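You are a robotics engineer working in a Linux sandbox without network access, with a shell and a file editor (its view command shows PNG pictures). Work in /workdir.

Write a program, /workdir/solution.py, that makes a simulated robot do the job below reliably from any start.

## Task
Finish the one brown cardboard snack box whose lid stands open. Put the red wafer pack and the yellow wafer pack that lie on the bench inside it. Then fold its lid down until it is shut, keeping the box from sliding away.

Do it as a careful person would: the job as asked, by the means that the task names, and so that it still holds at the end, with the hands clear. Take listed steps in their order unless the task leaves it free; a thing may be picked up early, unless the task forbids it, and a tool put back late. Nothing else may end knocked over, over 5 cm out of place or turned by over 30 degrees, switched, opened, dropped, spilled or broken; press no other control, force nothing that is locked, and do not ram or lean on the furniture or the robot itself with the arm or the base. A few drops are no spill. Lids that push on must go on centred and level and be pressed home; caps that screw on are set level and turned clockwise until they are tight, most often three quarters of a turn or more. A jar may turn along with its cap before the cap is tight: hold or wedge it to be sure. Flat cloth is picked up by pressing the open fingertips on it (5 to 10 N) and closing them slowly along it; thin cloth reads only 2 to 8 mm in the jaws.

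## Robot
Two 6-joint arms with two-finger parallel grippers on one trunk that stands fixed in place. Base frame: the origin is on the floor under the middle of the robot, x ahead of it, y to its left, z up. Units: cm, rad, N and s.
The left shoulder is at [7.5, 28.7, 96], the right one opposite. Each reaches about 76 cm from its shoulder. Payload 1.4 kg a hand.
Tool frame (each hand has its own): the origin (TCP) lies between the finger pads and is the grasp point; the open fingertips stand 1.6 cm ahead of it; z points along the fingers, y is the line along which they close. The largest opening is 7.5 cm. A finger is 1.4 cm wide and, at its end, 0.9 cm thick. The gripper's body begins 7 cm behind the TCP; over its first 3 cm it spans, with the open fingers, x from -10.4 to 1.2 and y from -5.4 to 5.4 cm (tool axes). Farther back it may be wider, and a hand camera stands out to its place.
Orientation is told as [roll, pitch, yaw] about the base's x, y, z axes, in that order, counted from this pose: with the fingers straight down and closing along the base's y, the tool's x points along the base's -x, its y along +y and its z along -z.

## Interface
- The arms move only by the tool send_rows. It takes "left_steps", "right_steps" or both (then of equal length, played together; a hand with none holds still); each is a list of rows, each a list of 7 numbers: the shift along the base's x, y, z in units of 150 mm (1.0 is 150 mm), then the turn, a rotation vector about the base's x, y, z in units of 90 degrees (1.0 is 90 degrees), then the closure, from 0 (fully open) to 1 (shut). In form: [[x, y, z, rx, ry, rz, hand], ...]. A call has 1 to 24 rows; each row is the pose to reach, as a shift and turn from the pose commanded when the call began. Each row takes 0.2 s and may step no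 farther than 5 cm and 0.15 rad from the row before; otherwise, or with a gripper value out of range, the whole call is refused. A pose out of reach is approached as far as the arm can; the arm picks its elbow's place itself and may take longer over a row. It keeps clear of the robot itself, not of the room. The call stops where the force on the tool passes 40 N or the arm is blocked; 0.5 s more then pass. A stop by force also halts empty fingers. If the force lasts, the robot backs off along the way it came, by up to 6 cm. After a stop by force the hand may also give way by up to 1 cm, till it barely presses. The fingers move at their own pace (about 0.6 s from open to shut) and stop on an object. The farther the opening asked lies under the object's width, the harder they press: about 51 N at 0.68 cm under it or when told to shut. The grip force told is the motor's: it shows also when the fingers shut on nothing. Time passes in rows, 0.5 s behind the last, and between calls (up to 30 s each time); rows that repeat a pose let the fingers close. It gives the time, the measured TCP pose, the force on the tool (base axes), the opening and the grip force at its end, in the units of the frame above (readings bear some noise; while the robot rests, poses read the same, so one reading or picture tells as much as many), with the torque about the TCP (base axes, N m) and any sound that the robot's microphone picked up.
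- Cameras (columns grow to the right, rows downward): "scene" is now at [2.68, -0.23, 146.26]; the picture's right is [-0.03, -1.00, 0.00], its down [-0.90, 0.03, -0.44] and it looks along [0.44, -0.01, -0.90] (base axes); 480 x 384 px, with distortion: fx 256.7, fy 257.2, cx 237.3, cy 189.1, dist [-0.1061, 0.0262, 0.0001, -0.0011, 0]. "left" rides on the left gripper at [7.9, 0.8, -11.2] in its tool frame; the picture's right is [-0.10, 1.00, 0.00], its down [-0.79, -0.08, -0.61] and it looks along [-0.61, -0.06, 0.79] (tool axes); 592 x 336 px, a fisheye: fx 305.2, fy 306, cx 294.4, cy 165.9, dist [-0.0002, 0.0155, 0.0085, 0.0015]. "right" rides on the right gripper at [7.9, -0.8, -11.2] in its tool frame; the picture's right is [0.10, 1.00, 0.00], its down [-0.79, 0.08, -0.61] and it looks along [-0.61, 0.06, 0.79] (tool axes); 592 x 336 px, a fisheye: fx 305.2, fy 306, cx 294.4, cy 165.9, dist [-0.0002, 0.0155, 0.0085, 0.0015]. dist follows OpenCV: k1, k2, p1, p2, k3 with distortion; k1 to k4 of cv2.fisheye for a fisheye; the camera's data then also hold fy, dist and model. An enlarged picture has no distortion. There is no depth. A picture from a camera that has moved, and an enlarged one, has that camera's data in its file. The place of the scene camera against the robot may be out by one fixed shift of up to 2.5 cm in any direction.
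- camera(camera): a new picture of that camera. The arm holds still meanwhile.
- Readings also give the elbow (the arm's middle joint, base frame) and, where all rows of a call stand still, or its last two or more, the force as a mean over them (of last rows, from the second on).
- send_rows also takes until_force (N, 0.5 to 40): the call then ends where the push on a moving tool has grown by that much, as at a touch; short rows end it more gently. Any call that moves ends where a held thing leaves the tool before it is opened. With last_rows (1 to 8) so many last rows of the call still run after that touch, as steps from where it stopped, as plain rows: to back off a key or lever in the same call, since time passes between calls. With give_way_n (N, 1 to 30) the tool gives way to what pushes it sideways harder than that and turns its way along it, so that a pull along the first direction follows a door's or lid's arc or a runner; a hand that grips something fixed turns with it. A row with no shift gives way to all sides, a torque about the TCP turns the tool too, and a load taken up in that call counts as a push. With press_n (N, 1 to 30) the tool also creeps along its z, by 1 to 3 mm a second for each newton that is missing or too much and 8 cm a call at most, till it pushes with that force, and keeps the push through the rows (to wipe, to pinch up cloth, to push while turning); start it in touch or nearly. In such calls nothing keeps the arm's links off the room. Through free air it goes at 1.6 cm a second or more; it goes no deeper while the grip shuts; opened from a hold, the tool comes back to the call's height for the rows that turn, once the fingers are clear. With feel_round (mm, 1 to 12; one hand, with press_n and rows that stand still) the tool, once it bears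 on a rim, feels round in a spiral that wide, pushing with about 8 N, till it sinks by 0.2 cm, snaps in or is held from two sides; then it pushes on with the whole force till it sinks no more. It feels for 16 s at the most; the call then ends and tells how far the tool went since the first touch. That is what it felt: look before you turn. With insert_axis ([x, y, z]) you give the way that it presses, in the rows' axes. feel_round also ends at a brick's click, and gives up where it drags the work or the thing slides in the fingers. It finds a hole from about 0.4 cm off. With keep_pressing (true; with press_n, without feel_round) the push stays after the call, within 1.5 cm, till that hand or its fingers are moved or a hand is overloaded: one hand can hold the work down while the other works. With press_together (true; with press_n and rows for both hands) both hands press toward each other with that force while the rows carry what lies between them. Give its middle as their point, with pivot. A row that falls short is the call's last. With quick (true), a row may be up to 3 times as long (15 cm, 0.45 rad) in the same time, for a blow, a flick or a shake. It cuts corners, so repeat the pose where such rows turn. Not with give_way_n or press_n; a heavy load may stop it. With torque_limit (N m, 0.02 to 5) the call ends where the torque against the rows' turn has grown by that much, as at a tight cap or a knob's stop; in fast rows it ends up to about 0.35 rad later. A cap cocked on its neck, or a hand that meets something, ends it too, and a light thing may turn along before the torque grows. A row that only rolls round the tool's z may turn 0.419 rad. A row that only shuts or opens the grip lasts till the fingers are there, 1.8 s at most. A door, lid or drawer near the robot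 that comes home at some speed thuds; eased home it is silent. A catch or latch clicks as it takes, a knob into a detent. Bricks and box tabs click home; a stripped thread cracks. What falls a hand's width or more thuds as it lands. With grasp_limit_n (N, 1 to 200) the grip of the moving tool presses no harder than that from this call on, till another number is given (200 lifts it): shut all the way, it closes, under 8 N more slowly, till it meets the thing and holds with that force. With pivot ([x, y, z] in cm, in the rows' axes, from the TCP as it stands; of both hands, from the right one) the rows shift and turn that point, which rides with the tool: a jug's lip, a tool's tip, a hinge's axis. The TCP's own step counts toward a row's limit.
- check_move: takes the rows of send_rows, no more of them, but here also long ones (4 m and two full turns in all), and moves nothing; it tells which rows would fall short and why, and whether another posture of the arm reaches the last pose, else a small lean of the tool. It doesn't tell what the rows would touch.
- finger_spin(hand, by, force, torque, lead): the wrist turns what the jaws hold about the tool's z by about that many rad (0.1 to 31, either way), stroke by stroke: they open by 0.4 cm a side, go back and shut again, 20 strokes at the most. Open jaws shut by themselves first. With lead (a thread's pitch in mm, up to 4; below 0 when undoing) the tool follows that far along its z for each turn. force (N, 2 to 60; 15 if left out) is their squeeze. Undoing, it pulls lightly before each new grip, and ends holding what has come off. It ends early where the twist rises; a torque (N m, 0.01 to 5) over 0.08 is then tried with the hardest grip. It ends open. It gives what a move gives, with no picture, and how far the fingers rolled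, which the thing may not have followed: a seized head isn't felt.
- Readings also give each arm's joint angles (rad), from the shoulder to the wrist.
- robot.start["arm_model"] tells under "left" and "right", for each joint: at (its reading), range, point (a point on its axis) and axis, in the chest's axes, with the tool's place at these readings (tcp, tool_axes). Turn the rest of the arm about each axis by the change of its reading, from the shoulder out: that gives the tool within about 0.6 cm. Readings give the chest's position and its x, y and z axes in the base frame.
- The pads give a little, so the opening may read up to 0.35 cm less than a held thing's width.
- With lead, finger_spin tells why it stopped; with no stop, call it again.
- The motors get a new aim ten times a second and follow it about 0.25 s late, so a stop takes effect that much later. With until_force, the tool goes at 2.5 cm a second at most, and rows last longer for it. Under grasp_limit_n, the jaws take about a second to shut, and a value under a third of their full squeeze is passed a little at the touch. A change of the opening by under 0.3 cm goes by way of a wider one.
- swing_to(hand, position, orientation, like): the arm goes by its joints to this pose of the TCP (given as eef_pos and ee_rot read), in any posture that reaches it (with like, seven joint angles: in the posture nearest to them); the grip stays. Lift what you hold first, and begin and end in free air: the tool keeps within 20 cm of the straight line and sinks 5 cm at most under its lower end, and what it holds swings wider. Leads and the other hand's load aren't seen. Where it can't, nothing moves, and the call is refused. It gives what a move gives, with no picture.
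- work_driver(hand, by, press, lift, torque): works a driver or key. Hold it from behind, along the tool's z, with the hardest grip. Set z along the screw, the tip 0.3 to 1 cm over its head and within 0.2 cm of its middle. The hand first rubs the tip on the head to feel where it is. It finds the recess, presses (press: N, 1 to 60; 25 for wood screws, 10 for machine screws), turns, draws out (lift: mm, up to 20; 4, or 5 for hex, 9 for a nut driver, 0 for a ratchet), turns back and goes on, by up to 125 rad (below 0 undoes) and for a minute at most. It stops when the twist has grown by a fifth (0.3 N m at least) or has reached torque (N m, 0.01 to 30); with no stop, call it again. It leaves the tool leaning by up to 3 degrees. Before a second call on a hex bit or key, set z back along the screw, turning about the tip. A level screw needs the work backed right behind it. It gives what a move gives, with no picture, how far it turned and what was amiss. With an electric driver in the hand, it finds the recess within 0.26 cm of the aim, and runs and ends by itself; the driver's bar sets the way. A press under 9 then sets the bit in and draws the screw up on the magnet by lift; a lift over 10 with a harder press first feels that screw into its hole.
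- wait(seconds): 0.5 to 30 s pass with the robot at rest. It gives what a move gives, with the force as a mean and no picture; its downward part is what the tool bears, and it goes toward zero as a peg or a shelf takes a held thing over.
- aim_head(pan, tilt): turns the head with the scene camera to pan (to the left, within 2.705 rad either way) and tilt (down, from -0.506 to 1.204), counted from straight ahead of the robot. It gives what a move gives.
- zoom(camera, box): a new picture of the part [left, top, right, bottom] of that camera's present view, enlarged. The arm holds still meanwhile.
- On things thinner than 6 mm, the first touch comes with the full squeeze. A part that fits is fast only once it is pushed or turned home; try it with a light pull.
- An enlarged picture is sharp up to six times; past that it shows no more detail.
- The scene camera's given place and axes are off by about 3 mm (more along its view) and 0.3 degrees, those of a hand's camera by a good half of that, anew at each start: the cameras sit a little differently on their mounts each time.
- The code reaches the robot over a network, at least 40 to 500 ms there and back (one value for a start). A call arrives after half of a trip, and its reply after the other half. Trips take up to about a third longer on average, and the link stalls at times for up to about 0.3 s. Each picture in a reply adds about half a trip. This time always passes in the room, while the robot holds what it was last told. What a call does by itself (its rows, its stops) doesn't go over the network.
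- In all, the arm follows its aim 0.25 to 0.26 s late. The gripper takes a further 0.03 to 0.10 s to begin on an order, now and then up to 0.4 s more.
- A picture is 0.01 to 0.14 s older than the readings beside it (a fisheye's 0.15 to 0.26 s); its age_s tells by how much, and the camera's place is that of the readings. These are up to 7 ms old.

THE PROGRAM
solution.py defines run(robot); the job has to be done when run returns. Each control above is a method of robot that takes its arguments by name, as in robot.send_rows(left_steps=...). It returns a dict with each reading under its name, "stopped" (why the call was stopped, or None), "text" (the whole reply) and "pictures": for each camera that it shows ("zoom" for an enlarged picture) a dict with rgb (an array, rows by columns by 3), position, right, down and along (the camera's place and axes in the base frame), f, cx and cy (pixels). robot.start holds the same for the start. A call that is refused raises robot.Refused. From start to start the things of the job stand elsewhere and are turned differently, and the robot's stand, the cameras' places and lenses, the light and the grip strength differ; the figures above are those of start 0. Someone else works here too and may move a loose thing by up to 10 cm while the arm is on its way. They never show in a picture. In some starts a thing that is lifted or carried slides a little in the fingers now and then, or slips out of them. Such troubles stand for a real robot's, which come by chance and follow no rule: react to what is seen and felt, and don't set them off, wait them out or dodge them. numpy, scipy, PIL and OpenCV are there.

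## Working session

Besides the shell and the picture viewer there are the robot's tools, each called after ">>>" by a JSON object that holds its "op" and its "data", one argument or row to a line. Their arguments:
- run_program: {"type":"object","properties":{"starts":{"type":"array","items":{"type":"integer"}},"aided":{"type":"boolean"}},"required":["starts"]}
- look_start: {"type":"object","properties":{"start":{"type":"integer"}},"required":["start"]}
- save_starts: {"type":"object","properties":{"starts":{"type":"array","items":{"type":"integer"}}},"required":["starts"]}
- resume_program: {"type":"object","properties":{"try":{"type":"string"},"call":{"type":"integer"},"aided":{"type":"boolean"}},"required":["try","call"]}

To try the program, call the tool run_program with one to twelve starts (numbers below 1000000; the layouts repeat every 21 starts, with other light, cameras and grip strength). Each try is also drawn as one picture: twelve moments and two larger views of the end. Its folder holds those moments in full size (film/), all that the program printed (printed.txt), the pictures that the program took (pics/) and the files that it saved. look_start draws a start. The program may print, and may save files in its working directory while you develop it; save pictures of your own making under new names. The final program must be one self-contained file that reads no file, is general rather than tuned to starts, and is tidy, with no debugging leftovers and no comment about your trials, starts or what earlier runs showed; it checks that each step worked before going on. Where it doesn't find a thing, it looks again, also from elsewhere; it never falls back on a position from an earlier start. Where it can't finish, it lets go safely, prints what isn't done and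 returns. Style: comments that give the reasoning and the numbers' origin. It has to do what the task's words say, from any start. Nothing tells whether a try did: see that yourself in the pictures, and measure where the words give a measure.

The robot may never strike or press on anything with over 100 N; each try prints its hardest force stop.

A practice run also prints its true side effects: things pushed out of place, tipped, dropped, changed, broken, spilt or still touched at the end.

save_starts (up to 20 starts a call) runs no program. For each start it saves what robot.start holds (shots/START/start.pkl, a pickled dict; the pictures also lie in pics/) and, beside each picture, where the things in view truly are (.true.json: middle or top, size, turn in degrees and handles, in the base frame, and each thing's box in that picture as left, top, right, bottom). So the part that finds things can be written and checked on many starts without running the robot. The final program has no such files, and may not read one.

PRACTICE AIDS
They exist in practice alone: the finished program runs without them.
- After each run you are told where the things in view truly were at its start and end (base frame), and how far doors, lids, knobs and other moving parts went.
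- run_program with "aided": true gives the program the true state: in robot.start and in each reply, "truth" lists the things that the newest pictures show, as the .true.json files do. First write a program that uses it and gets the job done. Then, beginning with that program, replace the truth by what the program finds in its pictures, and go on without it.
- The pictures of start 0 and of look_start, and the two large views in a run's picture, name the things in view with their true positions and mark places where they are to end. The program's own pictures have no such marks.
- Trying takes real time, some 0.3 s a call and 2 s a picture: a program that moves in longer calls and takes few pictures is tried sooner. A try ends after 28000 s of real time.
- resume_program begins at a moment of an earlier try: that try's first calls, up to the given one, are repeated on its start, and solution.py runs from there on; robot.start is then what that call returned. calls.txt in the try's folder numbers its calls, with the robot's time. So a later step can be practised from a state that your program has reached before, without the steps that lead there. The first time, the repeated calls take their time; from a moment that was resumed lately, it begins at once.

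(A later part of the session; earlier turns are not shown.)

```bash
cd /workdir; cat src/d_job.py
```

```text
# ------------------------------------------------------------------------------- the hands

SQUEEZE = 20.0           # N: ample for 25 g, and gentle on wafers
SHUT = rad(2.5)          # the lid's edge then stands 0.5 cm high at most
FLATTENED = rad(150)     # from here on the lid slopes too little for a pack to slide off it
ROWS_PER_CALL = 24
TRIES = 9                # for each pack and the lid; a pack takes three if it is dragged and regripped
USUAL_LEAD = Pose(0.4 * Z, np.eye(3))    # an arm rests from 1.3 cm under its command to 0.5 over it


class Setback(Exception):
    """A step has not worked; the job goes on from a new look at the bench."""


def difference(a, b):
    """The distance and the angle between two poses."""
    return np.linalg.norm(a.p - b.p), np.linalg.norm(rotvec(a.R @ b.R.T))


def near(a, b):
    """Whether two poses differ by no more than a hand's readings stray between postures."""
    distance, angle = difference(a, b)
    return distance < 1.6 and angle < 0.15


def like(pack, other):
    """A pack looks much the same turned over or end for end: the reading of it nearest to other."""
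    turns = [pack.R * signs for signs in ((1, 1, 1), (-1, -1, 1), (1, -1, -1), (-1, 1, -1))]
    return Pose(pack.p, max(turns, key=lambda R: np.trace(R.T @ other.R)))


class Hand(Arm):
    """An arm that is driven and read, with its camera and what it holds."""

    def __init__(self, robot, side):
        super().__init__(side)
        self.robot = robot
        self.note(robot.start)
        self.command = self.reading
        self.lead = Pose(0 * Z, np.eye(3))      # how far the command must lead a soft arm
        self.closure = 0.0
        self.sighted = False                    # whether shift and slack have been measured
        self.colour = self.seat = None          # the pack in the jaws and its pose there
        self.origin = None                      # where that pack lay, and the pose it was lifted to
        picture = robot.start["pictures"][side]
        self.mount = compose(invert(self.reading), camera_of(picture))
        # This window enlarges to a square that runs from the palm to 9 degrees past the tool's z.
        rows, columns = picture["rgb"].shape[:2]
        self.window = [int(0.17 * columns), 0, int(0.83 * columns), int(0.66 * rows)]

    def note(self, reply):
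        angles = reply[self.side + "_ee_rot"]
        self.reading = Pose(np.array(reply[self.side + "_eef_pos"], float),
                            Rotation.from_euler("xyz", angles).as_matrix() @ DOWN)
        self.width = reply[self.side + "_width"]

    @property
    def pose(self):
        return self.from_reading(self.reading)

    @property
    def held(self):
        return self.seat and gripped(self.seat)

    def send(self, commands, **options):
        """Play poses, told like the readings, as one row each.

        Rows count from the pose last commanded.  A stop sets that to the reading; a row that is out of
        reach leaves it as far short of the row as the reply tells.
        """
        for first in range(0, len(commands), ROWS_PER_CALL):
            part = commands[first:first + ROWS_PER_CALL]
            rows = [[*((a.p - self.command.p) / 15).tolist(),
                     *(rotvec(a.R @ self.command.R.T) / (np.pi / 2)).tolist(), self.closure] for a in part]
            reply = self.robot.send_rows(**{self.side + "_steps": rows}, **options)
            self.note(reply)
            self.command = part[-1]
            if reply["stopped"] or "out of reach" in reply["text"]:
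                self.command, self.lead = self.reading, USUAL_LEAD
                short = re.search(r"row (\d+):.*short by ([\d.]+) cm", reply["text"])
                if short and not reply["stopped"]:
                    pull = part[int(short[1]) - 1].p - self.reading.p
                    self.command = shifted(self.reading, unit(pull + 1e-9) * short_of(float(short[2]), np.linalg.norm(pull)))
                raise Setback(f"the {self.side} arm was stopped ({reply['stopped'] or 'out of reach'})")

    def within_reach(self, command):
        """A row that is out of reach would end its call."""
        return arm_at(self.side, joints_for(self.side, command)[0].clip(LOWEST + 0.02, HIGHEST - 0.02))[0]

    def follow(self, poses, steps):
        """Go straight from pose to pose, so many cm and at most 0.1 rad a row, and come to rest."""
        commands = [self.command]
        for pose, step in zip(poses, np.broadcast_to(steps, len(poses))):
            start, aim = commands[-1], self.to_reading(pose)
            aim = self.within_reach(Pose(aim.p + self.lead.p, self.lead.R @ aim.R))
            shift, swing = aim.p - start.p, rotvec(aim.R @ start.R.T)
            count = 1 + int(max(np.linalg.norm(shift) / step, np.linalg.norm(swing) / 0.1))
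            commands += [self.within_reach(Pose(start.p + t * shift, rot(t * swing) @ start.R))
                         for t in np.arange(1, count + 1) / count]
        self.send(commands[1:] + commands[-1:])

    def settle(self, pose, step=1.2):
        """Go to a pose, and make up for sag and friction until the reading is within 2 mm of it."""
        self.follow([pose], step)
        for _ in range(3):
            distance, angle = difference(pose, self.pose)
            if distance < 0.2 and angle < 0.025 or distance > 3:
                break
            # A lead of 2 cm presses with 12 N; what needs more is in the way.
            lead = self.lead.p + 0.8 * (pose.p - self.pose.p)
            self.lead = Pose(lead / max(1, np.linalg.norm(lead) / 2),
                             rot(0.6 * rotvec(pose.R @ self.pose.R.T).clip(-0.05, 0.05)) @ self.lead.R)
            self.follow([pose], step)
        if difference(pose, self.pose)[0] > 1.2:
            self.lead, self.sighted = USUAL_LEAD, False
            raise Setback(f"the {self.side} hand is held up on its way")

    def sweep(self, corners):
        """Turn the joints evenly from corner to corner, more slowly with a load."""
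        step, poses = 3.2 if self.held is None else 2.4, []
        for a, b in zip(corners, corners[1:]):
            fine = self.tool(np.linspace(a, b, 9))
            length = np.linalg.norm(np.diff(fine.p, axis=0), axis=1).sum()
            count = int(np.ceil(max(length / step, np.abs(b - a).max() / 0.09) - 0.01))
            if count:
                way = self.tool(np.linspace(a, b, count + 1)[1:])
                poses += [take(way, k) for k in (*range(count), -1)]     # a pause keeps the corner
        self.lead = USUAL_LEAD
        if poses:
            self.follow(poses, 4.5)

    def open_to(self, width):
        self.closure = float(np.clip(1 - width / FULL_OPENING, 0, 1))

    def work_jaws(self, width):
        """Under a limit the jaws take a second; the rows last longer than that."""
        self.open_to(width)
        self.send([self.command] * 6, grasp_limit_n=SQUEEZE)

    def holds(self):
        """The pads give 0.35 cm; shut on nothing, they read next to nothing."""
        return self.held is not None and abs(self.width - 2 * self.held.half[1]) < 0.7

    def look(self):
        """A view from the hand's camera, less the hand itself.  The picture also renews the reading."""
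        picture = self.robot.zoom(camera=self.side, box=self.window)["pictures"]["zoom"]
        self.reading = compose(camera_of(picture), invert(self.mount))
        return View(picture, compose(self.pose, self.mount)).without(hand_solids(self.pose, self.width))

    def align(self, seen, known):
        """Take it for an error of the readings that a thing, known to be here, is seen there.

        The turn is laid to the three wrist joints, so that it carries over to other postures.
        """
        true = compose(compose(known, invert(seen)), self.pose)
        turned = Pose(self.reading.p + (self.reading.R - true.R) @ WRIST, true.R)
        change = joints_for(self.side, turned)[0] - joints_for(self.side, self.reading)[0]
        self.slack = np.array([0, 0, 0, change[1:4].sum(), *change[4:]])
        self.shift = true.p - self.bent(self.reading, self.slack).p

    def parking(self):
        """Beside the trunk and higher than anything on the bench, out of the head camera's way."""
        return self.from_reading(Pose(BASE * [1, SIDE[self.side], 1] + [17, 16 * SIDE[self.side], 4], DOWN))


# --------------------------------------------------------------------------------- the job


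class Job:
    def __init__(self, robot):
        self.robot = robot
        self.hands = [Hand(robot, side) for side in SIDE]
        self.room = self.surface = None
        self.overview = None     # the head camera's whole picture, by which enlargements are aimed
        self.stowed = {}         # packs that a hand has seen in the box, in the box's frame
        self.tries = Counter()

    def other(self, hand):
        return self.hands[hand is self.hands[0]]

    # ---- seeing with the head

    def aim_head(self, pan, tilt):
        self.robot.aim_head(pan=pan, tilt=tilt)
        self.overview = self.robot.camera(camera="scene")["pictures"]["scene"]

    def behind_arms(self, view, hands):
        """The view less the arms, drawn 1.5 cm thicker than they are, and their loads."""
        angles = rad(np.arange(0, 360, 30))
        circle = np.column_stack([np.cos(angles), np.sin(angles)]) @ view.camera.R[:, :2].T
        solids = [centre + (radius + 1.5) * circle
                  for hand in hands for centre, radius in zip(*hand.outline(hand.pose, hand.width))
                  if to_local(view.camera, centre)[2] > radius]
        solids += [to_world(compose(hand.pose, hand.held.pose), corners(hand.held.half + 0.7))
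                   for hand in hands if hand.held]
        return view.without(solids)

    def head_view(self, points):
        """An enlargement that holds the points; it gains nothing past six times."""
        whole = View(self.overview, camera_of(self.overview))
        size, pixels = np.array(whole.free.shape[::-1]), whole.project(points)
        half = size / 2 * np.clip(1.1 * (np.ptp(pixels, axis=0) / size).max(), 1 / 6, 1)
        middle = np.clip((pixels.min(0) + pixels.max(0)) / 2, half, size - half)
        window = [int(value) for value in (*(middle - half), *(middle + half))]
        picture = self.robot.zoom(camera="scene", box=window)["pictures"]["zoom"]
        return self.behind_arms(View(picture, camera_of(picture)), self.hands)

    def bench_view(self):
        bench = self.room.bench if self.room else BENCH_GUESS
        return self.head_view(np.column_stack(grid(*zip(WORK_LOW, WORK_HIGH), (bench, bench + 10))))

    def box_view(self, box):
        """Takes in the lid both as it is thought to stand and fully open."""
        points = np.concatenate([box_shape(angle).faces.reshape(-1, 3) for angle in (box.lid, LID_OPEN)])
        return self.head_view(to_world(box.pose, 1.1 * points))

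    def measure_box(self, box):
        """The box and its lid's angle from an enlargement, if it stands within 2 cm of box."""
        view = self.box_view(box)
        spread = BOX_SPREAD if self.room is None else (3, 3, 0.05, *BOX_SPREAD[3:])
        fit = fit_nearby(view, box_shape(box.lid), box.pose, 2.0, spread)
        if fit.count < 100:
            return None
        for _ in range(2):
            fit, lid = fit_box(view, Box(fit.pose, box.lid), spread, box.pose)
        if fit.score < GOOD_FIT:
            return None
        place = np.append(fit.pose.p[:2], self.room.bench if self.room else fit.pose.p[2])
        return Box(Pose(place, turn(Z, yaw_of(fit.pose.R))), lid)

    def find_box(self):
        """Look for the box where it was, then on the whole bench.  Tells whether it was found."""
        box = self.room and self.measure_box(self.room.box)
        if not box:
            view = self.bench_view()
            tries = ([(lid, self.room.bench) for lid in (self.room.box.lid, LID_OPEN, rad(90))] if self.room
                     else [(LID_OPEN, BENCH_GUESS + more) for more in (0, -7, 7)])
            for lid, bench in dict.fromkeys(tries):
                guess = search_box(view, lid, bench)
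                box = guess and self.measure_box(Box(guess.pose, lid))
                if box:
                    break
        if box:
            self.room = Room(box, self.room.packs if self.room else {})
            for colour, pack in self.stowed.items():
                self.room = self.room.having(colour, compose(box.pose, pack))
        return bool(box)

    def watch_box(self):
        """Make sure, as far as the arms let the head see it, that box and lid have not been moved."""
        box = self.room.box
        fit, lid = fit_box(self.box_view(box), box, (1, 1, 0.05, *BOX_SPREAD[3:]), box.pose)
        distance, angle = difference(fit.pose, box.pose)
        # A poor fit may also come from an arm's shadow, which must not hold up the job time and again.
        lost = fit.score < GOOD_FIT - 0.05 and self.tries["lost"] < 2
        if fit.count > 120 and (lost or distance > 0.8 or angle > 0.08):
            self.tries["lost"] += lost
            raise Setback("the box is not where it was")
        if abs(lid - box.lid) > rad(6):
            raise Setback("the lid is not where it was")

    def survey(self):
        """Clear the view and find the box and the packs anew."""
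        if self.room and any(difference(hand.pose, hand.parking())[0] > 5 for hand in self.hands):
            self.find_box()                             # the way out has to go round it
        for hand in self.hands:
            if not hand.holds():
                hand.colour = hand.seat = None
            self.park(hand)
        # The head moves the camera a little as it turns, and so shows the bench from elsewhere.
        for pan, tilt in ((0.0, 0.95), (0.3, 0.8), (-0.3, 1.1)):
            if pan or not self.overview or abs(self.overview["along"][1]) > 0.1:
                self.aim_head(pan, tilt)
            if self.find_box():
                return self.find_packs()
        self.withdraw()                                 # an arm with a load may be hiding it
        raise Setback("the box cannot be found")

    def seek_pack(self, colour, views, least):
        """The best fit, of at least some score, in enlargements of where the views show the colour."""
        fits = [find_pack(self.head_view(middle + corners(np.array([7, 7, 2]))), colour, self.room.box)
                for view in views for _, middle in blobs_on_bench(view, colour, self.room.bench)]
        return max((fit for fit in fits if fit and fit.score > least), key=lambda fit: fit.score, default=None)

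    def find_packs(self):
        """A pack that a hand has seen in the box counts as in it until the head sees it outside."""
        box, view, packs = self.room.box, self.bench_view(), {}
        around = view.without([to_world(box.pose, 1.1 * box_shape(0).faces.reshape(-1, 3))])
        for colour in sorted(set(COLOURS) - {hand.colour for hand in self.hands}):
< truncated lines 292-345 >
...)])
        fit = fit_nearby(view, box_shape(box.lid), box.pose, span, (shift,) * 3 + (twist,) * 3, hand.pose.p)
        if fit.count < 60:                              # too little is in sight to tell either way
            return False
        # From close by the card's thickness blurs the fit; one that bears out the last may be poorer.
        hand.sighted = fit.score > GOOD_FIT - 0.08 * (hand.sighted and near(fit.pose, box.pose))
        if hand.sighted:
            hand.align(fit.pose, box.pose)
        return hand.sighted

    def visit_box(self, hand, colour=None):
        """Look at the box from above, from up to three places, until it is measured and, if a colour
        is named, that pack is seen in it or clearly seen elsewhere.  Returns the pack's best fit."""
        hand.open_to(FULL_OPENING)
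        fits, seen = [], False
        for pose in box_looks(hand, self.room, 3.5 if hand.sighted else 6.5):
            self.travel(hand, pose)
            view = hand.look()
            self.watch_box()
            if not (hand.sighted and self.sight_box(hand, view) or self.sight_box(hand, view)):
                continue
            seen, view.camera = True, compose(hand.pose, hand.mount)
            # In the box a pack may lie on the other.
            fit = colour and find_pack(view, colour, self.room.box, (0, 2 * PACK[2]), 0.4, 0.03)
            fits += [fit] if fit else []
            if not colour or fit and fit.score > (0.75 if self.room.in_box(fit.pose) else SURE_PACK):
                break
        if not seen:
            raise Setback(f"the {hand.side} hand does not see the box")
        return max(fits, key=lambda fit: fit.score + 0.1 * self.room.in_box(fit.pose), default=None)

    def planned(self, make, hands_of):
        """Make a plan.  The errors of a hand's readings shift its reach by centimetres, so a hand that
        the plan needs, or that may yet make one possible, first measures them and the plan is made anew."""
        while True:
            plan = make()
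            hand = next((h for h in self.hands if not h.sighted and (not plan or h in hands_of(plan))), None)
            if not hand:
                return plan
            self.park(self.other(hand))
            self.visit_box(hand)

    def look_for(self, hand, colour):
        """Look into and round the box for a pack.  Tells whether it was found."""
        fit = self.visit_box(hand, colour)
        if fit:
            self.room = self.room.having(colour, fit.pose)
            if self.room.in_box(fit.pose):
                self.stowed[colour] = compose(invert(self.room.box.pose), fit.pose)
        return bool(fit)

    def sight_pack(self, hand, colour):
        """Measure the pack with the hand's camera, and note its place.  Behind the lid the last sight must do."""
        known, box, view = self.room.packs[colour], self.room.box, hand.look()
        fit = find_pack(view, colour, box, self.room.height(known) + np.array([0, -0.8, 0.8]), 0.7, 0.025, known)
        known = like(known, fit.pose) if fit else known
        if not fit or fit.score < CLEAR_PACK and not near(fit.pose, known):
            if hidden(view.camera.p, to_world(known, PACK_PATCHES[0]), to_world(box.pose, lid_faces(box.lid))).mean() > 0.4:
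                return
            raise Setback(f"the {colour} pack is not where it was")
        # A slight tilt is more likely the hand's error than the pack's.
        swing = rotvec(fit.pose.R @ known.R.T)
        level = np.hypot(*swing[:2]) < 0.12
        self.room = self.room.having(colour, Pose(fit.pose.p, turn(Z, swing[2]) @ known.R) if level else fit.pose)

    def sight_load(self, hand, view):
        """Make sure that the pack is still held, and measure how it sits between the jaws."""
        if not hand.holds():
            raise Setback(f"the {hand.colour} pack has slipped out")
        view = copy.copy(view)
        view.camera = hand.mount
        fit = find_held(view, hand.colour, hand.seat)
        if fit:
            hand.seat = fit.pose

    # ---- the packs

    def fetch(self, colour, grasp):
        """Grip the pack, steering by the hand's camera on the way down, and lift it.

        Returns False if the pack lies so differently that it needs a new plan.
        """
        hand, planned, pose = grasp.arm, self.room.packs[colour], grasp.pose
        self.park(self.other(hand))
        hand.open_to(GRIP_OPENING)
        self.travel(hand, backed(pose, HOVER))
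        self.watch_box()
        try:
            for back in (3.0, 0.0, 0.0):
                self.sight_pack(hand, colour)
                pack = self.room.packs[colour]
                planned = like(planned, pack)
                followed = compose(pack, compose(invert(planned), grasp.pose))
                if not near(pack, planned) or hand.reach(followed) < min(1.0, hand.reach(grasp.pose) - 0.3):
                    return False
                pose = followed
                hand.settle(backed(pose, back))
            hand.work_jaws(0)
            hand.seat = seat_after(hand.pose, pack)
            if not hand.holds():
                hand.seat = None
                hand.work_jaws(GRIP_OPENING)
                raise Setback(f"the grip on the {colour} pack has failed")
            hand.colour, hand.origin = colour, (pack, shifted(pose, grasp.lift))
            self.room = self.room.without(colour)
            hand.follow([shifted(pose, 0.8 * Z), shifted(pose, grasp.lift)], 1.0)
        finally:
            if not hand.seat:
                hand.follow([backed(pose, HOVER)], 1.5)
        self.sight_load(hand, hand.look())
        return True

    def drag(self, colour):
        """Slide a pack that no hand can grip out into the open."""
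        plan = self.planned(lambda: drag_plan(self.hands, self.room, colour, self.surface), lambda plan: [plan.arm])
        if not plan:
            raise Setback(f"the {colour} pack lies where no hand can get at it")
        _, hand, touch, step = plan
        self.park(self.other(hand))
        hand.open_to(0)
        self.approach(hand, over(touch))
        press = shifted(touch, -1.2 * Z)                # about 7 N, and still short of the bench
        hand.follow([touch, press, shifted(press, step), shifted(touch, step), shifted(over(touch), step)], 0.7)

    def let_go(self, hand, release):
        """Lower the pack from the entry, open the jaws a little and draw them out the same way."""
        try:
            hand.settle(release.entry)
            try:
                hand.settle(release.pose, 1.0)
            except Setback:
                if not self.room.in_box(compose(hand.pose, hand.seat)):
                    raise
            if difference(hand.pose, release.pose)[0] > 0.5:    # the pack has come to rest early: ease off
                hand.lead = USUAL_LEAD
                hand.follow([hand.pose], 1.0)
            if not hand.holds():
                raise Setback(f"the {hand.colour} pack has slipped out")
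            hand.work_jaws(2 * hand.held.half[1] + RELEASE_GAP)
            hand.colour = hand.seat = None
        finally:
            hand.follow([release.entry], 1.2)

    def put_in_box(self, hand, side_costs):
        """Returns False, with the pack still held, if the hand cannot line it up with the box."""
        colour = hand.colour
        for _ in range(4):
            release, planned = release_in_box(hand, self.room, hand.held, side_costs), hand.seat
            if not release:
                break
            self.travel(hand, release.entry)
            view = hand.look()
            self.sight_load(hand, view)
            self.watch_box()
            self.sight_box(hand, view)
            if not hand.sighted:                        # a better view is too high up to take a load to
                break
            # The plan stands if it is still in reach and the pack has slid less than the clearance allows.
            distance, angle = difference(like(hand.seat, planned), planned)
            if distance + 0.5 * PACK[0] * angle < 0.6 and hand.reach(stack([release.entry, release.pose])).min() > 0.4:
                self.let_go(hand, release)
                if not self.look_for(hand, colour):
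                    raise Setback(f"the {colour} pack is not to be seen in the box")
                return True
        return False

    def put_on_bench(self, hand, spot=None):
        """Lay the pack on the spot, else where it came from, else on the nearest bare place that serves."""
        pack = hand.origin[0]
        places = sorted(self.surface.spots, key=lambda place: np.linalg.norm(place - pack.p))[:60:3]
        frames = [Pose(np.append(place[:2], self.room.bench), turn(Z, yaw_of(pack.R))) for place in [pack.p] + places]
        for frame in filter(None, [spot] + frames):
            release = best_release(hand, self.room, hand.held, frame, spot_landings(rad([0, -15, 15])), 5.0)
            if release:
                self.travel(hand, release.entry)
                return self.let_go(hand, release)
        raise Setback(f"the {hand.colour} pack cannot be put down")

    def pick_up(self, colour, side_costs):
        """Plan a grip and make it, anew if the hand finds the pack elsewhere.  Returns the plan, if any."""
        for _ in range(4):
            plan = self.planned(lambda: grip_plan(self.hands, self.room, colour, self.surface.spots, side_costs),
                                lambda plan: [plan.grasp.arm])
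            if not plan or self.fetch(colour, plan.grasp):
                return plan
        raise Setback(f"the {colour} pack does not keep its place")

    def stow(self, colour):
        """One step toward having this pack in the box."""
        hand = next((hand for hand in self.hands if hand.colour == colour), None)
        if not hand and (colour not in self.room.packs or self.room.over_floor(self.room.packs[colour])):
            # The head does not see it, or only over the box's wall: the hands have to look.
            for looker in self.hands:
                if self.look_for(looker, colour):
                    break
                self.park(looker)
            else:
                raise Setback(f"the {colour} pack cannot be found")
            if colour in self.stowed:
                return
        side_costs = costs_of_sides(self.hands, self.room, colour)
        if not hand:
            plan = self.pick_up(colour, side_costs)
            if not plan:
                return self.drag(colour)
            hand = plan.grasp.arm
            if plan.spot:
                return self.put_on_bench(hand, plan.spot)
        if not self.put_in_box(hand, side_costs):
            self.put_on_bench(hand)

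    # ---- the lid

    def fold_lid(self):
        """One stroke of one hand from behind the lid, while the other stops the box from sliding.

        While a pack is still wanting, the stroke only stands the lid up again.
        """
        end = 0 if len(self.stowed) == len(COLOURS) else LID_OPEN
        plan = self.planned(lambda: stroke_plan(self.hands, self.room, end), lambda plan: [plan.pusher, plan.holder])
        if not plan:
            raise Setback("no hand can get behind the lid")
        pusher, holder, box = plan.pusher, plan.holder, self.room.box
        for hand in self.hands:
            self.park(hand)
            hand.open_to(0)
        if holder:
            self.approach(holder, before_stop(box, plan.stop))
            holder.settle(shifted(plan.stop, -0.5 * box.pose.R[:, 1]), 0.8)     # not to push the box itself
        poses, slants = push_poses(box, plan.R, plan.touch, plan.angles)
        poses = [take(poses, k) for k in range(len(plan.angles))]
        before, behind = way_behind(box, poses[0], slants[0])
        self.approach(pusher, before)
        pusher.settle(behind)
        # The last 20 degrees go slowly, to ease the lid home.
        steps = np.where(plan.angles < rad(15), 0.12, 1.0)
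        pusher.follow(poses[:plan.leave + 1], steps[:plan.leave + 1])
        self.room = self.room.with_lid(plan.angles[plan.leave])
        if holder and plan.leave + 1 < len(poses):
            holder.follow([before_stop(box, plan.stop)], 1.2)
            self.park(holder)
        # Going 0.8 cm farther than the shut lid presses its crease home with about 5 N.
        press = shifted(poses[-1], -0.8 * Z * (plan.angles[-1] == 0))
        pusher.follow(poses[plan.leave + 1:] + [press], np.append(steps[plan.leave + 1:], 0.15))
        self.room = self.room.with_lid(plan.angles[-1])
        pusher.follow(way_behind(self.room.box, poses[-1], slants[-1])[::-1], 1.0)
        if holder and plan.leave + 1 == len(poses):
            holder.follow([before_stop(box, plan.stop)], 1.2)

    def approach(self, hand, pose):
        self.travel(hand, pose)
        view = hand.look()
        self.watch_box()
        self.sight_box(hand, view)
        if not hand.sighted:
            raise Setback(f"the {hand.side} hand is not where it is thought to be")
        hand.settle(pose)

    # ---- the whole

    def undone(self):
        left = [f"the {colour} pack is not in the box" for colour in COLOURS if colour not in self.stowed]
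        return left if self.room and self.room.box.lid < SHUT else left + ["the lid is not shut"]

    def next_step(self):
        """The colour of the pack to see to, the one in a hand first, or "lid" once both are in.

        A pack that has fallen into the lid weighs it down flat, and slides into the box as it is raised.
        """
        loose = [hand.colour for hand in self.hands if hand.held]
        if not loose and self.room.box.lid < FLATTENED:
            loose = [colour for colour in COLOURS if colour not in self.stowed]
        return min(loose or ["lid"], key=lambda step: self.tries[step] // 3)

    def work(self):
        """Look, do the next step that is wanting, and look again, until none is or one is hopeless."""
        while self.tries["look"] < TRIES:
            step = "look"
            try:
                self.survey()
                step = self.next_step()
                if not self.undone() or self.tries[step] == TRIES:
                    return
                self.tries[step] += 1
                if step == "lid":
                    self.fold_lid()
                else:
                    self.stow(step)
            except (Setback, self.robot.Refused) as trouble:
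                self.tries["look"] += step == "look"
                print(f"Looking again: {trouble}.")

    def withdraw(self):
        for hand in self.hands:
            try:
                if hand.holds():
                    self.put_on_bench(hand)
                self.park(hand)
            except (Setback, self.robot.Refused) as trouble:
                print(f"Could not withdraw: {trouble}.")


def run(robot):
    job = Job(robot)
    job.work()
    job.withdraw()
    undone = job.undone()
    print("Not done: " + "; ".join(undone) + "." if undone else "Both packs are in the box and its lid is shut.")
```

```bash
cd /workdir; sed -n 285,350p src/d_job.py
```

```text
        return max((fit for fit in fits if fit and fit.score > least), key=lambda fit: fit.score, default=None)

    def find_packs(self):
        """A pack that a hand has seen in the box counts as in it until the head sees it outside."""
        box, view, packs = self.room.box, self.bench_view(), {}
        around = view.without([to_world(box.pose, 1.1 * box_shape(0).faces.reshape(-1, 3))])
        for colour in sorted(set(COLOURS) - {hand.colour for hand in self.hands}):
            stowed = colour in self.stowed
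            fit = self.seek_pack(colour, [around], CLEAR_PACK) if stowed else self.seek_pack(colour, [view], LIKELY_PACK)
            if not fit and not stowed:
                # Face down, a pack shows too little of its colour for a view of the whole bench.
                tiles = work_places(24, self.room.bench) + [12, 12, 0]
                views = [self.head_view(tile + corners(np.array([13, 13, 2]))) for tile in tiles]
                fit = self.seek_pack(colour, views, CLEAR_PACK)
            if fit and not (stowed and self.room.over_floor(fit.pose)):
                packs[colour] = fit.pose
                self.stowed.pop(colour, None)
            elif stowed:
                packs[colour] = compose(box.pose, self.stowed[colour])
        self.room = Room(box, packs)
        if not any(hand.held for hand in self.hands):   # an arm with a load hides much of the bench
            self.surface = Surface(view, box, packs.values())

    # ---- moving about, and seeing with the hands

    def travel(self, hand, goal, margin=3.0):
        other = self.other(hand)
        width = max(hand.width, FULL_OPENING * (1 - hand.closure))
        corners = route(hand, self.room, self.surface, goal, width, hand.held, other.outline(other.pose, other.width),
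                        margin if hand.sighted else margin + 3)
        if corners is None:
            raise Setback(f"the {hand.side} arm has no free way")
        hand.sweep(corners)

    def park(self, hand):
        """Take the hand out of the head camera's way.  With a load it stays low over the bench."""
        goal = hand.parking()
        if hand.held:
            places = [shifted(hand.origin[1], up * Z) for up in (0, 6, 12, 18)]
            goal = max(places, key=lambda pose: min(hand.clearance(self.room, pose, hand.width, hand.held), 2.5))
        if difference(hand.pose, goal)[0] > 3:
            if self.room:
                self.travel(hand, goal, 4.0)
            else:                                       # the hands begin well above the bench
                hand.follow([goal], 3.2)
        # Parked and empty, a hand rests within 0.6 cm and 0.02 rad of its command; if it seems not to, the
        # record of the command has gone astray.
        distance, angle = difference(hand.command, hand.reading)
        if not hand.held and (distance > 0.9 or angle > 0.04):
            hand.command = hand.reading

    def sight_box(self, hand, view):
        """Measure the errors of the hand's readings against the box.  Tells whether that worked.

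        At first they add up the head camera's 2.5 cm and the hand's 2 cm and 6 degrees; later only
        what a change of posture does to them.
        """
        span, shift, twist = (2.0, 0.5, 0.02) if hand.sighted else (6.5, 2.5, 0.07)
        box, view = self.room.box, self.behind_arms(view, [self.other(hand)])
        if hand.seat:
            view = view.without([to_world(compose(hand.pose, hand.seat), corners(PACK + 0.2))])
        fit = fit_nearby(view, box_shape(box.lid), box.pose, span, (shift,) * 3 + (twist,) * 3, hand.pose.p)
        if fit.count < 60:                              # too little is in sight to tell either way
            return False
        # From close by the card's thickness blurs the fit; one that bears out the last may be poorer.
        hand.sighted = fit.score > GOOD_FIT - 0.08 * (hand.sighted and near(fit.pose, box.pose))
```

```bash
cd /workdir; cat src/a_geometry.py
```

```text
"""Put the red and the yellow wafer pack into the open snack box and fold its lid shut.

The head camera finds the things on the bench.  Its place is uncertain by 2.5 cm and the hands
lie some degrees off their readings, so each hand measures a thing again with its own camera
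just before it works on it.  Both fit the edges of a model of the box or pack to the picture.
The bench lies near the end of the arms' reach, so hand poses are searched for, with a model of
the arm and the hand, rather than fixed.  Units: cm, rad, N.
"""
import copy
import functools
import itertools
import re
from collections import Counter, namedtuple

import cv2
import numpy as np
from scipy.ndimage import maximum_filter
from scipy.sparse.csgraph import dijkstra
from scipy.spatial import ConvexHull
from scipy.spatial.transform import Rotation

# ------------------------------------------------------------------------------- geometry

X, Y, Z = np.eye(3)
DOWN = np.diag([-1.0, 1.0, -1.0])        # the tool's axes at roll = pitch = yaw = 0
SIDE = {"left": 1.0, "right": -1.0}
OTHER = {"left": "right", "right": "left"}
rad = np.radians

# A place and the matrix whose columns are the axes there; both may be stacks of many.
Pose = namedtuple("Pose", "p R")


def unit(v):
    return v / np.linalg.norm(v, axis=-1, keepdims=True)


def rot(vector):
    return Rotation.from_rotvec(vector).as_matrix()


def turn(axis, angles):
    """Turns about a unit axis by an array of angles, by Rodrigues' formula."""
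    cross, angles = np.cross(np.eye(3), axis), np.asarray(angles)[..., None, None]
    return np.eye(3) + np.sin(angles) * cross + (1 - np.cos(angles)) * (cross @ cross)


def rotvec(R):
    return Rotation.from_matrix(R).as_rotvec()


def apply(R, v):
    return (R @ np.asarray(v, float)[..., None])[..., 0]


def compose(a, b):
    """The pose b, which is told in the frame a, in the frame that a is told in."""
    return Pose(a.p + apply(a.R, b.p), a.R @ b.R)


def invert(a):
    back = np.swapaxes(a.R, -1, -2)
    return Pose(-apply(back, a.p), back)


def shifted(pose, by):
    return Pose(pose.p + by, pose.R)


def take(poses, index):
    return Pose(poses.p[index], poses.R[index])


def stack(poses):
    return Pose(np.array([a.p for a in poses]), np.array([a.R for a in poses]))


def to_world(pose, points):
    """Points (n, 3) of a frame in the world; of a stack of N frames, (N, n, 3)."""
    return points @ np.swapaxes(pose.R, -1, -2) + pose.p[..., None, :]


def to_local(pose, points):
    return (points - pose.p) @ pose.R


def yaw_of(R):
    return np.arctan2(R[1, 0], R[0, 0])


def grid(*values):
    """All combinations of the values, as one flat array for each."""
    return [a.ravel() for a in np.meshgrid(*values, indexing="ij")]


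# ------------------------------------------------------------------------------ the things

# The box's frame: origin under the middle of its floor, x along the hinge, y toward the hinge.
# Its measures come from fitting this model to enlarged pictures of it.
BOX_X, BOX_Y, BOX_H = 6.87, 5.8, 6.42    # half length, half width and height, outside
ROOM_X, ROOM_Y = 6.45, 5.5               # half length and half width, inside
FLOOR = 0.1                              # thickness of the card
HINGE = np.array([0.0, 5.87, 6.59])
LID_X, LID_LENGTH, FLAP = 7.02, 11.72, 2.97
LID_OPEN = rad(117.4)                    # where the open lid rests by its own weight
COLOURS = ("red", "yellow")
PACK = np.array([4.6, 2.0, 1.0])         # half sizes of a wafer pack
STRIPE = -1.1                            # where its label turns white, across its width

Box = namedtuple("Box", "pose lid")
Block = namedtuple("Block", "pose half")


def lid_frame(angle):
    """In the box's frame: x along the hinge, -y toward the lid's free edge, z out of its top."""
    return Pose(HINGE, turn(X, -angle))


def corners(half):
    return np.array(list(itertools.product((-1, 1), repeat=3))) * half


def lying(pack):
    """A pack as a block with its x along the pack's length and its z most nearly upward."""
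    up = 1 + np.abs(pack.R[2, 1:]).argmax()
    x, z = pack.R[:, 0], pack.R[:, up] * np.sign(pack.R[2, up])
    return Block(Pose(pack.p, np.column_stack([x, np.cross(z, x), z])), PACK[[0, 3 - up, up]])


def outside(*excess):
    """Signed distance to a block from how far a point exceeds its half size along each axis."""
    return (np.sqrt(sum(np.maximum(e, 0) ** 2 for e in excess))
            + np.minimum(np.maximum.reduce(excess), 0))


def block_distance(block, points):
    return outside(*np.moveaxis(np.abs(to_local(block.pose, points)) - block.half, -1, 0))


def wall_distance(box, points):
    x, y, z = np.moveaxis(np.abs(to_local(box.pose, points)), -1, 0)
    ring = np.maximum(outside(x - BOX_X, y - BOX_Y), np.minimum(ROOM_X - x, ROOM_Y - y))
    return outside(ring, z - BOX_H)


def lid_distance(box, points):
    x, y, z = np.moveaxis(to_local(compose(box.pose, lid_frame(box.lid)), points), -1, 0)
    solid = outside(np.abs(x) - LID_X, np.abs(y + LID_LENGTH / 2) - LID_LENGTH / 2,
                    np.abs(z + FLAP / 2) - FLAP / 2)
    hollow = np.minimum.reduce([LID_X - np.abs(x), y + LID_LENGTH, -z]) - 2 * FLOOR
    return np.maximum(solid, hollow)


# ------------------------------------------------------------------------------- the robot

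# Link lengths and joint ranges, from robot.start["arm_model"] (both arms are built alike).
BASE = np.array([6.0, 30.0, 96.0])       # on the left arm's first axis, at shoulder height
SHOULDER, UPPER_ARM, FOREARM = 2.0, 26.4, np.array([24.5, 6.0])
WRIST_LINK = 7.4
WRIST = np.array([-4.4, 0.0, -16.63])    # where the last two axes meet, in the tool's frame
LOWEST = np.array([-2.583, -1.536, 0.035, -1.536, 0.035, -2.059])
HIGHEST = np.array([3.019, 2.059, 3.054, 1.536, 3.107, 2.059])
FULL_OPENING = 7.5
TIP = np.array([0.0, 0.0, 1.6])
CAMERA = np.array([7.9, 0.0, -11.2])     # near enough for aiming it; pictures tell their own pose

# A finger is a triangular wedge.  Rows, measured in side views of the hand: z, least x, greatest
# x, thickness.
FINGER = np.array([[-6.8, -9.6, 0.7, 2.3], [-5.9, -9.6, 0.7, 2.3], [-4.6, -7.8, 0.7, 2.3],
                   [-3.4, -5.8, 0.7, 1.9], [-1.75, -3.7, 0.7, 1.35], [0.2, -1.9, 0.65, 0.85],
                   [1.6, -0.5, 0.6, 0.5]])
# Balls (x, y, z, radius) that cover the rest of the hand, from the same views.
PALM = np.array(
    [(x, y, -8.0, 1.5) for x in np.linspace(-8.9, -0.3, 6) for y in np.linspace(-3.8, 3.8, 5)]
    + [(-4.4, 0, -11, 3.3), (-4.4, 0, -14, 3.3), (-8.3, 0, -10, 1.8)]      # motor
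    + [(x, 0, -12.7, 1.0) for x in np.arange(0.5, 7, 1.2)]                 # camera's stalk
    + [(8.5, 0, -12, 2.2)])                                                # camera


@functools.lru_cache(64)
def finger_points(width, step=0.8):
    """Points about a step apart on the outer faces and along the edges of both fingers."""
    points = []
    for z in np.arange(FINGER[-1, 0], FINGER[0, 0], -step):
        low, high, thick = (np.interp(z, FINGER[:, 0], FINGER[:, k]) for k in (1, 2, 3))
        points += [(x, width / 2 + thick, z) for x in np.linspace(low, high, 2 + int((high - low) / step))]
        points += [(x, width / 2 + t, z) for x in (low, high) for t in np.arange(0, thick - step / 4, step)]
    points = np.array(points)
    return np.concatenate([points, points * [1, -1, 1]])


def joints_for(side, pose):
    """Joint angles for tool poses (elbow up), and the cm that the arm could stretch farther.

    A pose that is too far is drawn in till the elbow keeps 0.2 rad: straighter, the arm wobbles.
    """
    wrist = pose.p + apply(pose.R, WRIST) - BASE * [1, SIDE[side], 1]
    heading = np.arctan2(wrist[..., 1], wrist[..., 0])
    R = turn(Z, -heading) @ pose.R                     # the arm now lies in the x-z plane
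    pitch = np.arctan2(-R[..., 0, 2], -R[..., 2, 2])
    lean = np.arcsin(np.clip(R[..., 1, 2], -1, 1))
    rest = turn(X, -lean) @ turn(Y, -pitch) @ R @ DOWN
    roll = np.arctan2(rest[..., 1, 0], rest[..., 0, 0])
    out = np.hypot(wrist[..., 0], wrist[..., 1]) - SHOULDER + WRIST_LINK * np.sin(pitch)
    up = wrist[..., 2] + WRIST_LINK * np.cos(pitch)
    span, fore = np.hypot(out, up), np.hypot(*FOREARM)
    bend = np.arccos(np.clip((span**2 - UPPER_ARM**2 - fore**2) / (2 * UPPER_ARM * fore), -1, np.cos(0.2)))
    shoulder = np.arctan2(out, up) - np.arctan2(fore * np.sin(bend), UPPER_ARM + fore * np.cos(bend))
    elbow = bend + np.arctan2(FOREARM[1], FOREARM[0])
    s = SIDE[side]
    q = np.stack([-s * heading, shoulder, elbow, pitch - shoulder - elbow + np.pi,
                  np.pi / 2 + s * lean, s * roll], -1)
    return q, UPPER_ARM + fore - span


def arm_at(side, q):
    """For joint angles: the tool's pose, and balls (centres, radii) that cover the arm."""
    s = SIDE[side]
    q = np.moveaxis(q, -1, 0)
    R = turn(Z, -s * q[0])
    shoulder = BASE * [1, s, 1] + apply(R, SHOULDER * X)
    R = R @ turn(Y, q[1])
    elbow = shoulder + apply(R, UPPER_ARM * Z)
    R = R @ turn(Y, q[2] - np.pi / 2)
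    knuckle = elbow + apply(R, [FOREARM[0], 0, FOREARM[1]])
    R = R @ turn(Y, q[3] - np.pi / 2)
    wrist, outward = knuckle - apply(R, WRIST_LINK * Z), R[..., 0]
    R = R @ turn(X, s * (q[4] - np.pi / 2)) @ turn(Z, s * q[5]) @ DOWN
    # The wrist's second motor, 3.8 cm in radius, stands 9.7 cm out along its axis.
    balls = [wrist, wrist + 5 * outward, wrist + 7.5 * outward, (wrist + knuckle) / 2 + 2 * outward]
    balls += [knuckle + t * (elbow - knuckle) for t in np.linspace(0, 1, 6)]
    return Pose(wrist - apply(R, WRIST), R), np.stack(balls, -2), np.full(len(balls), 4.3)
```

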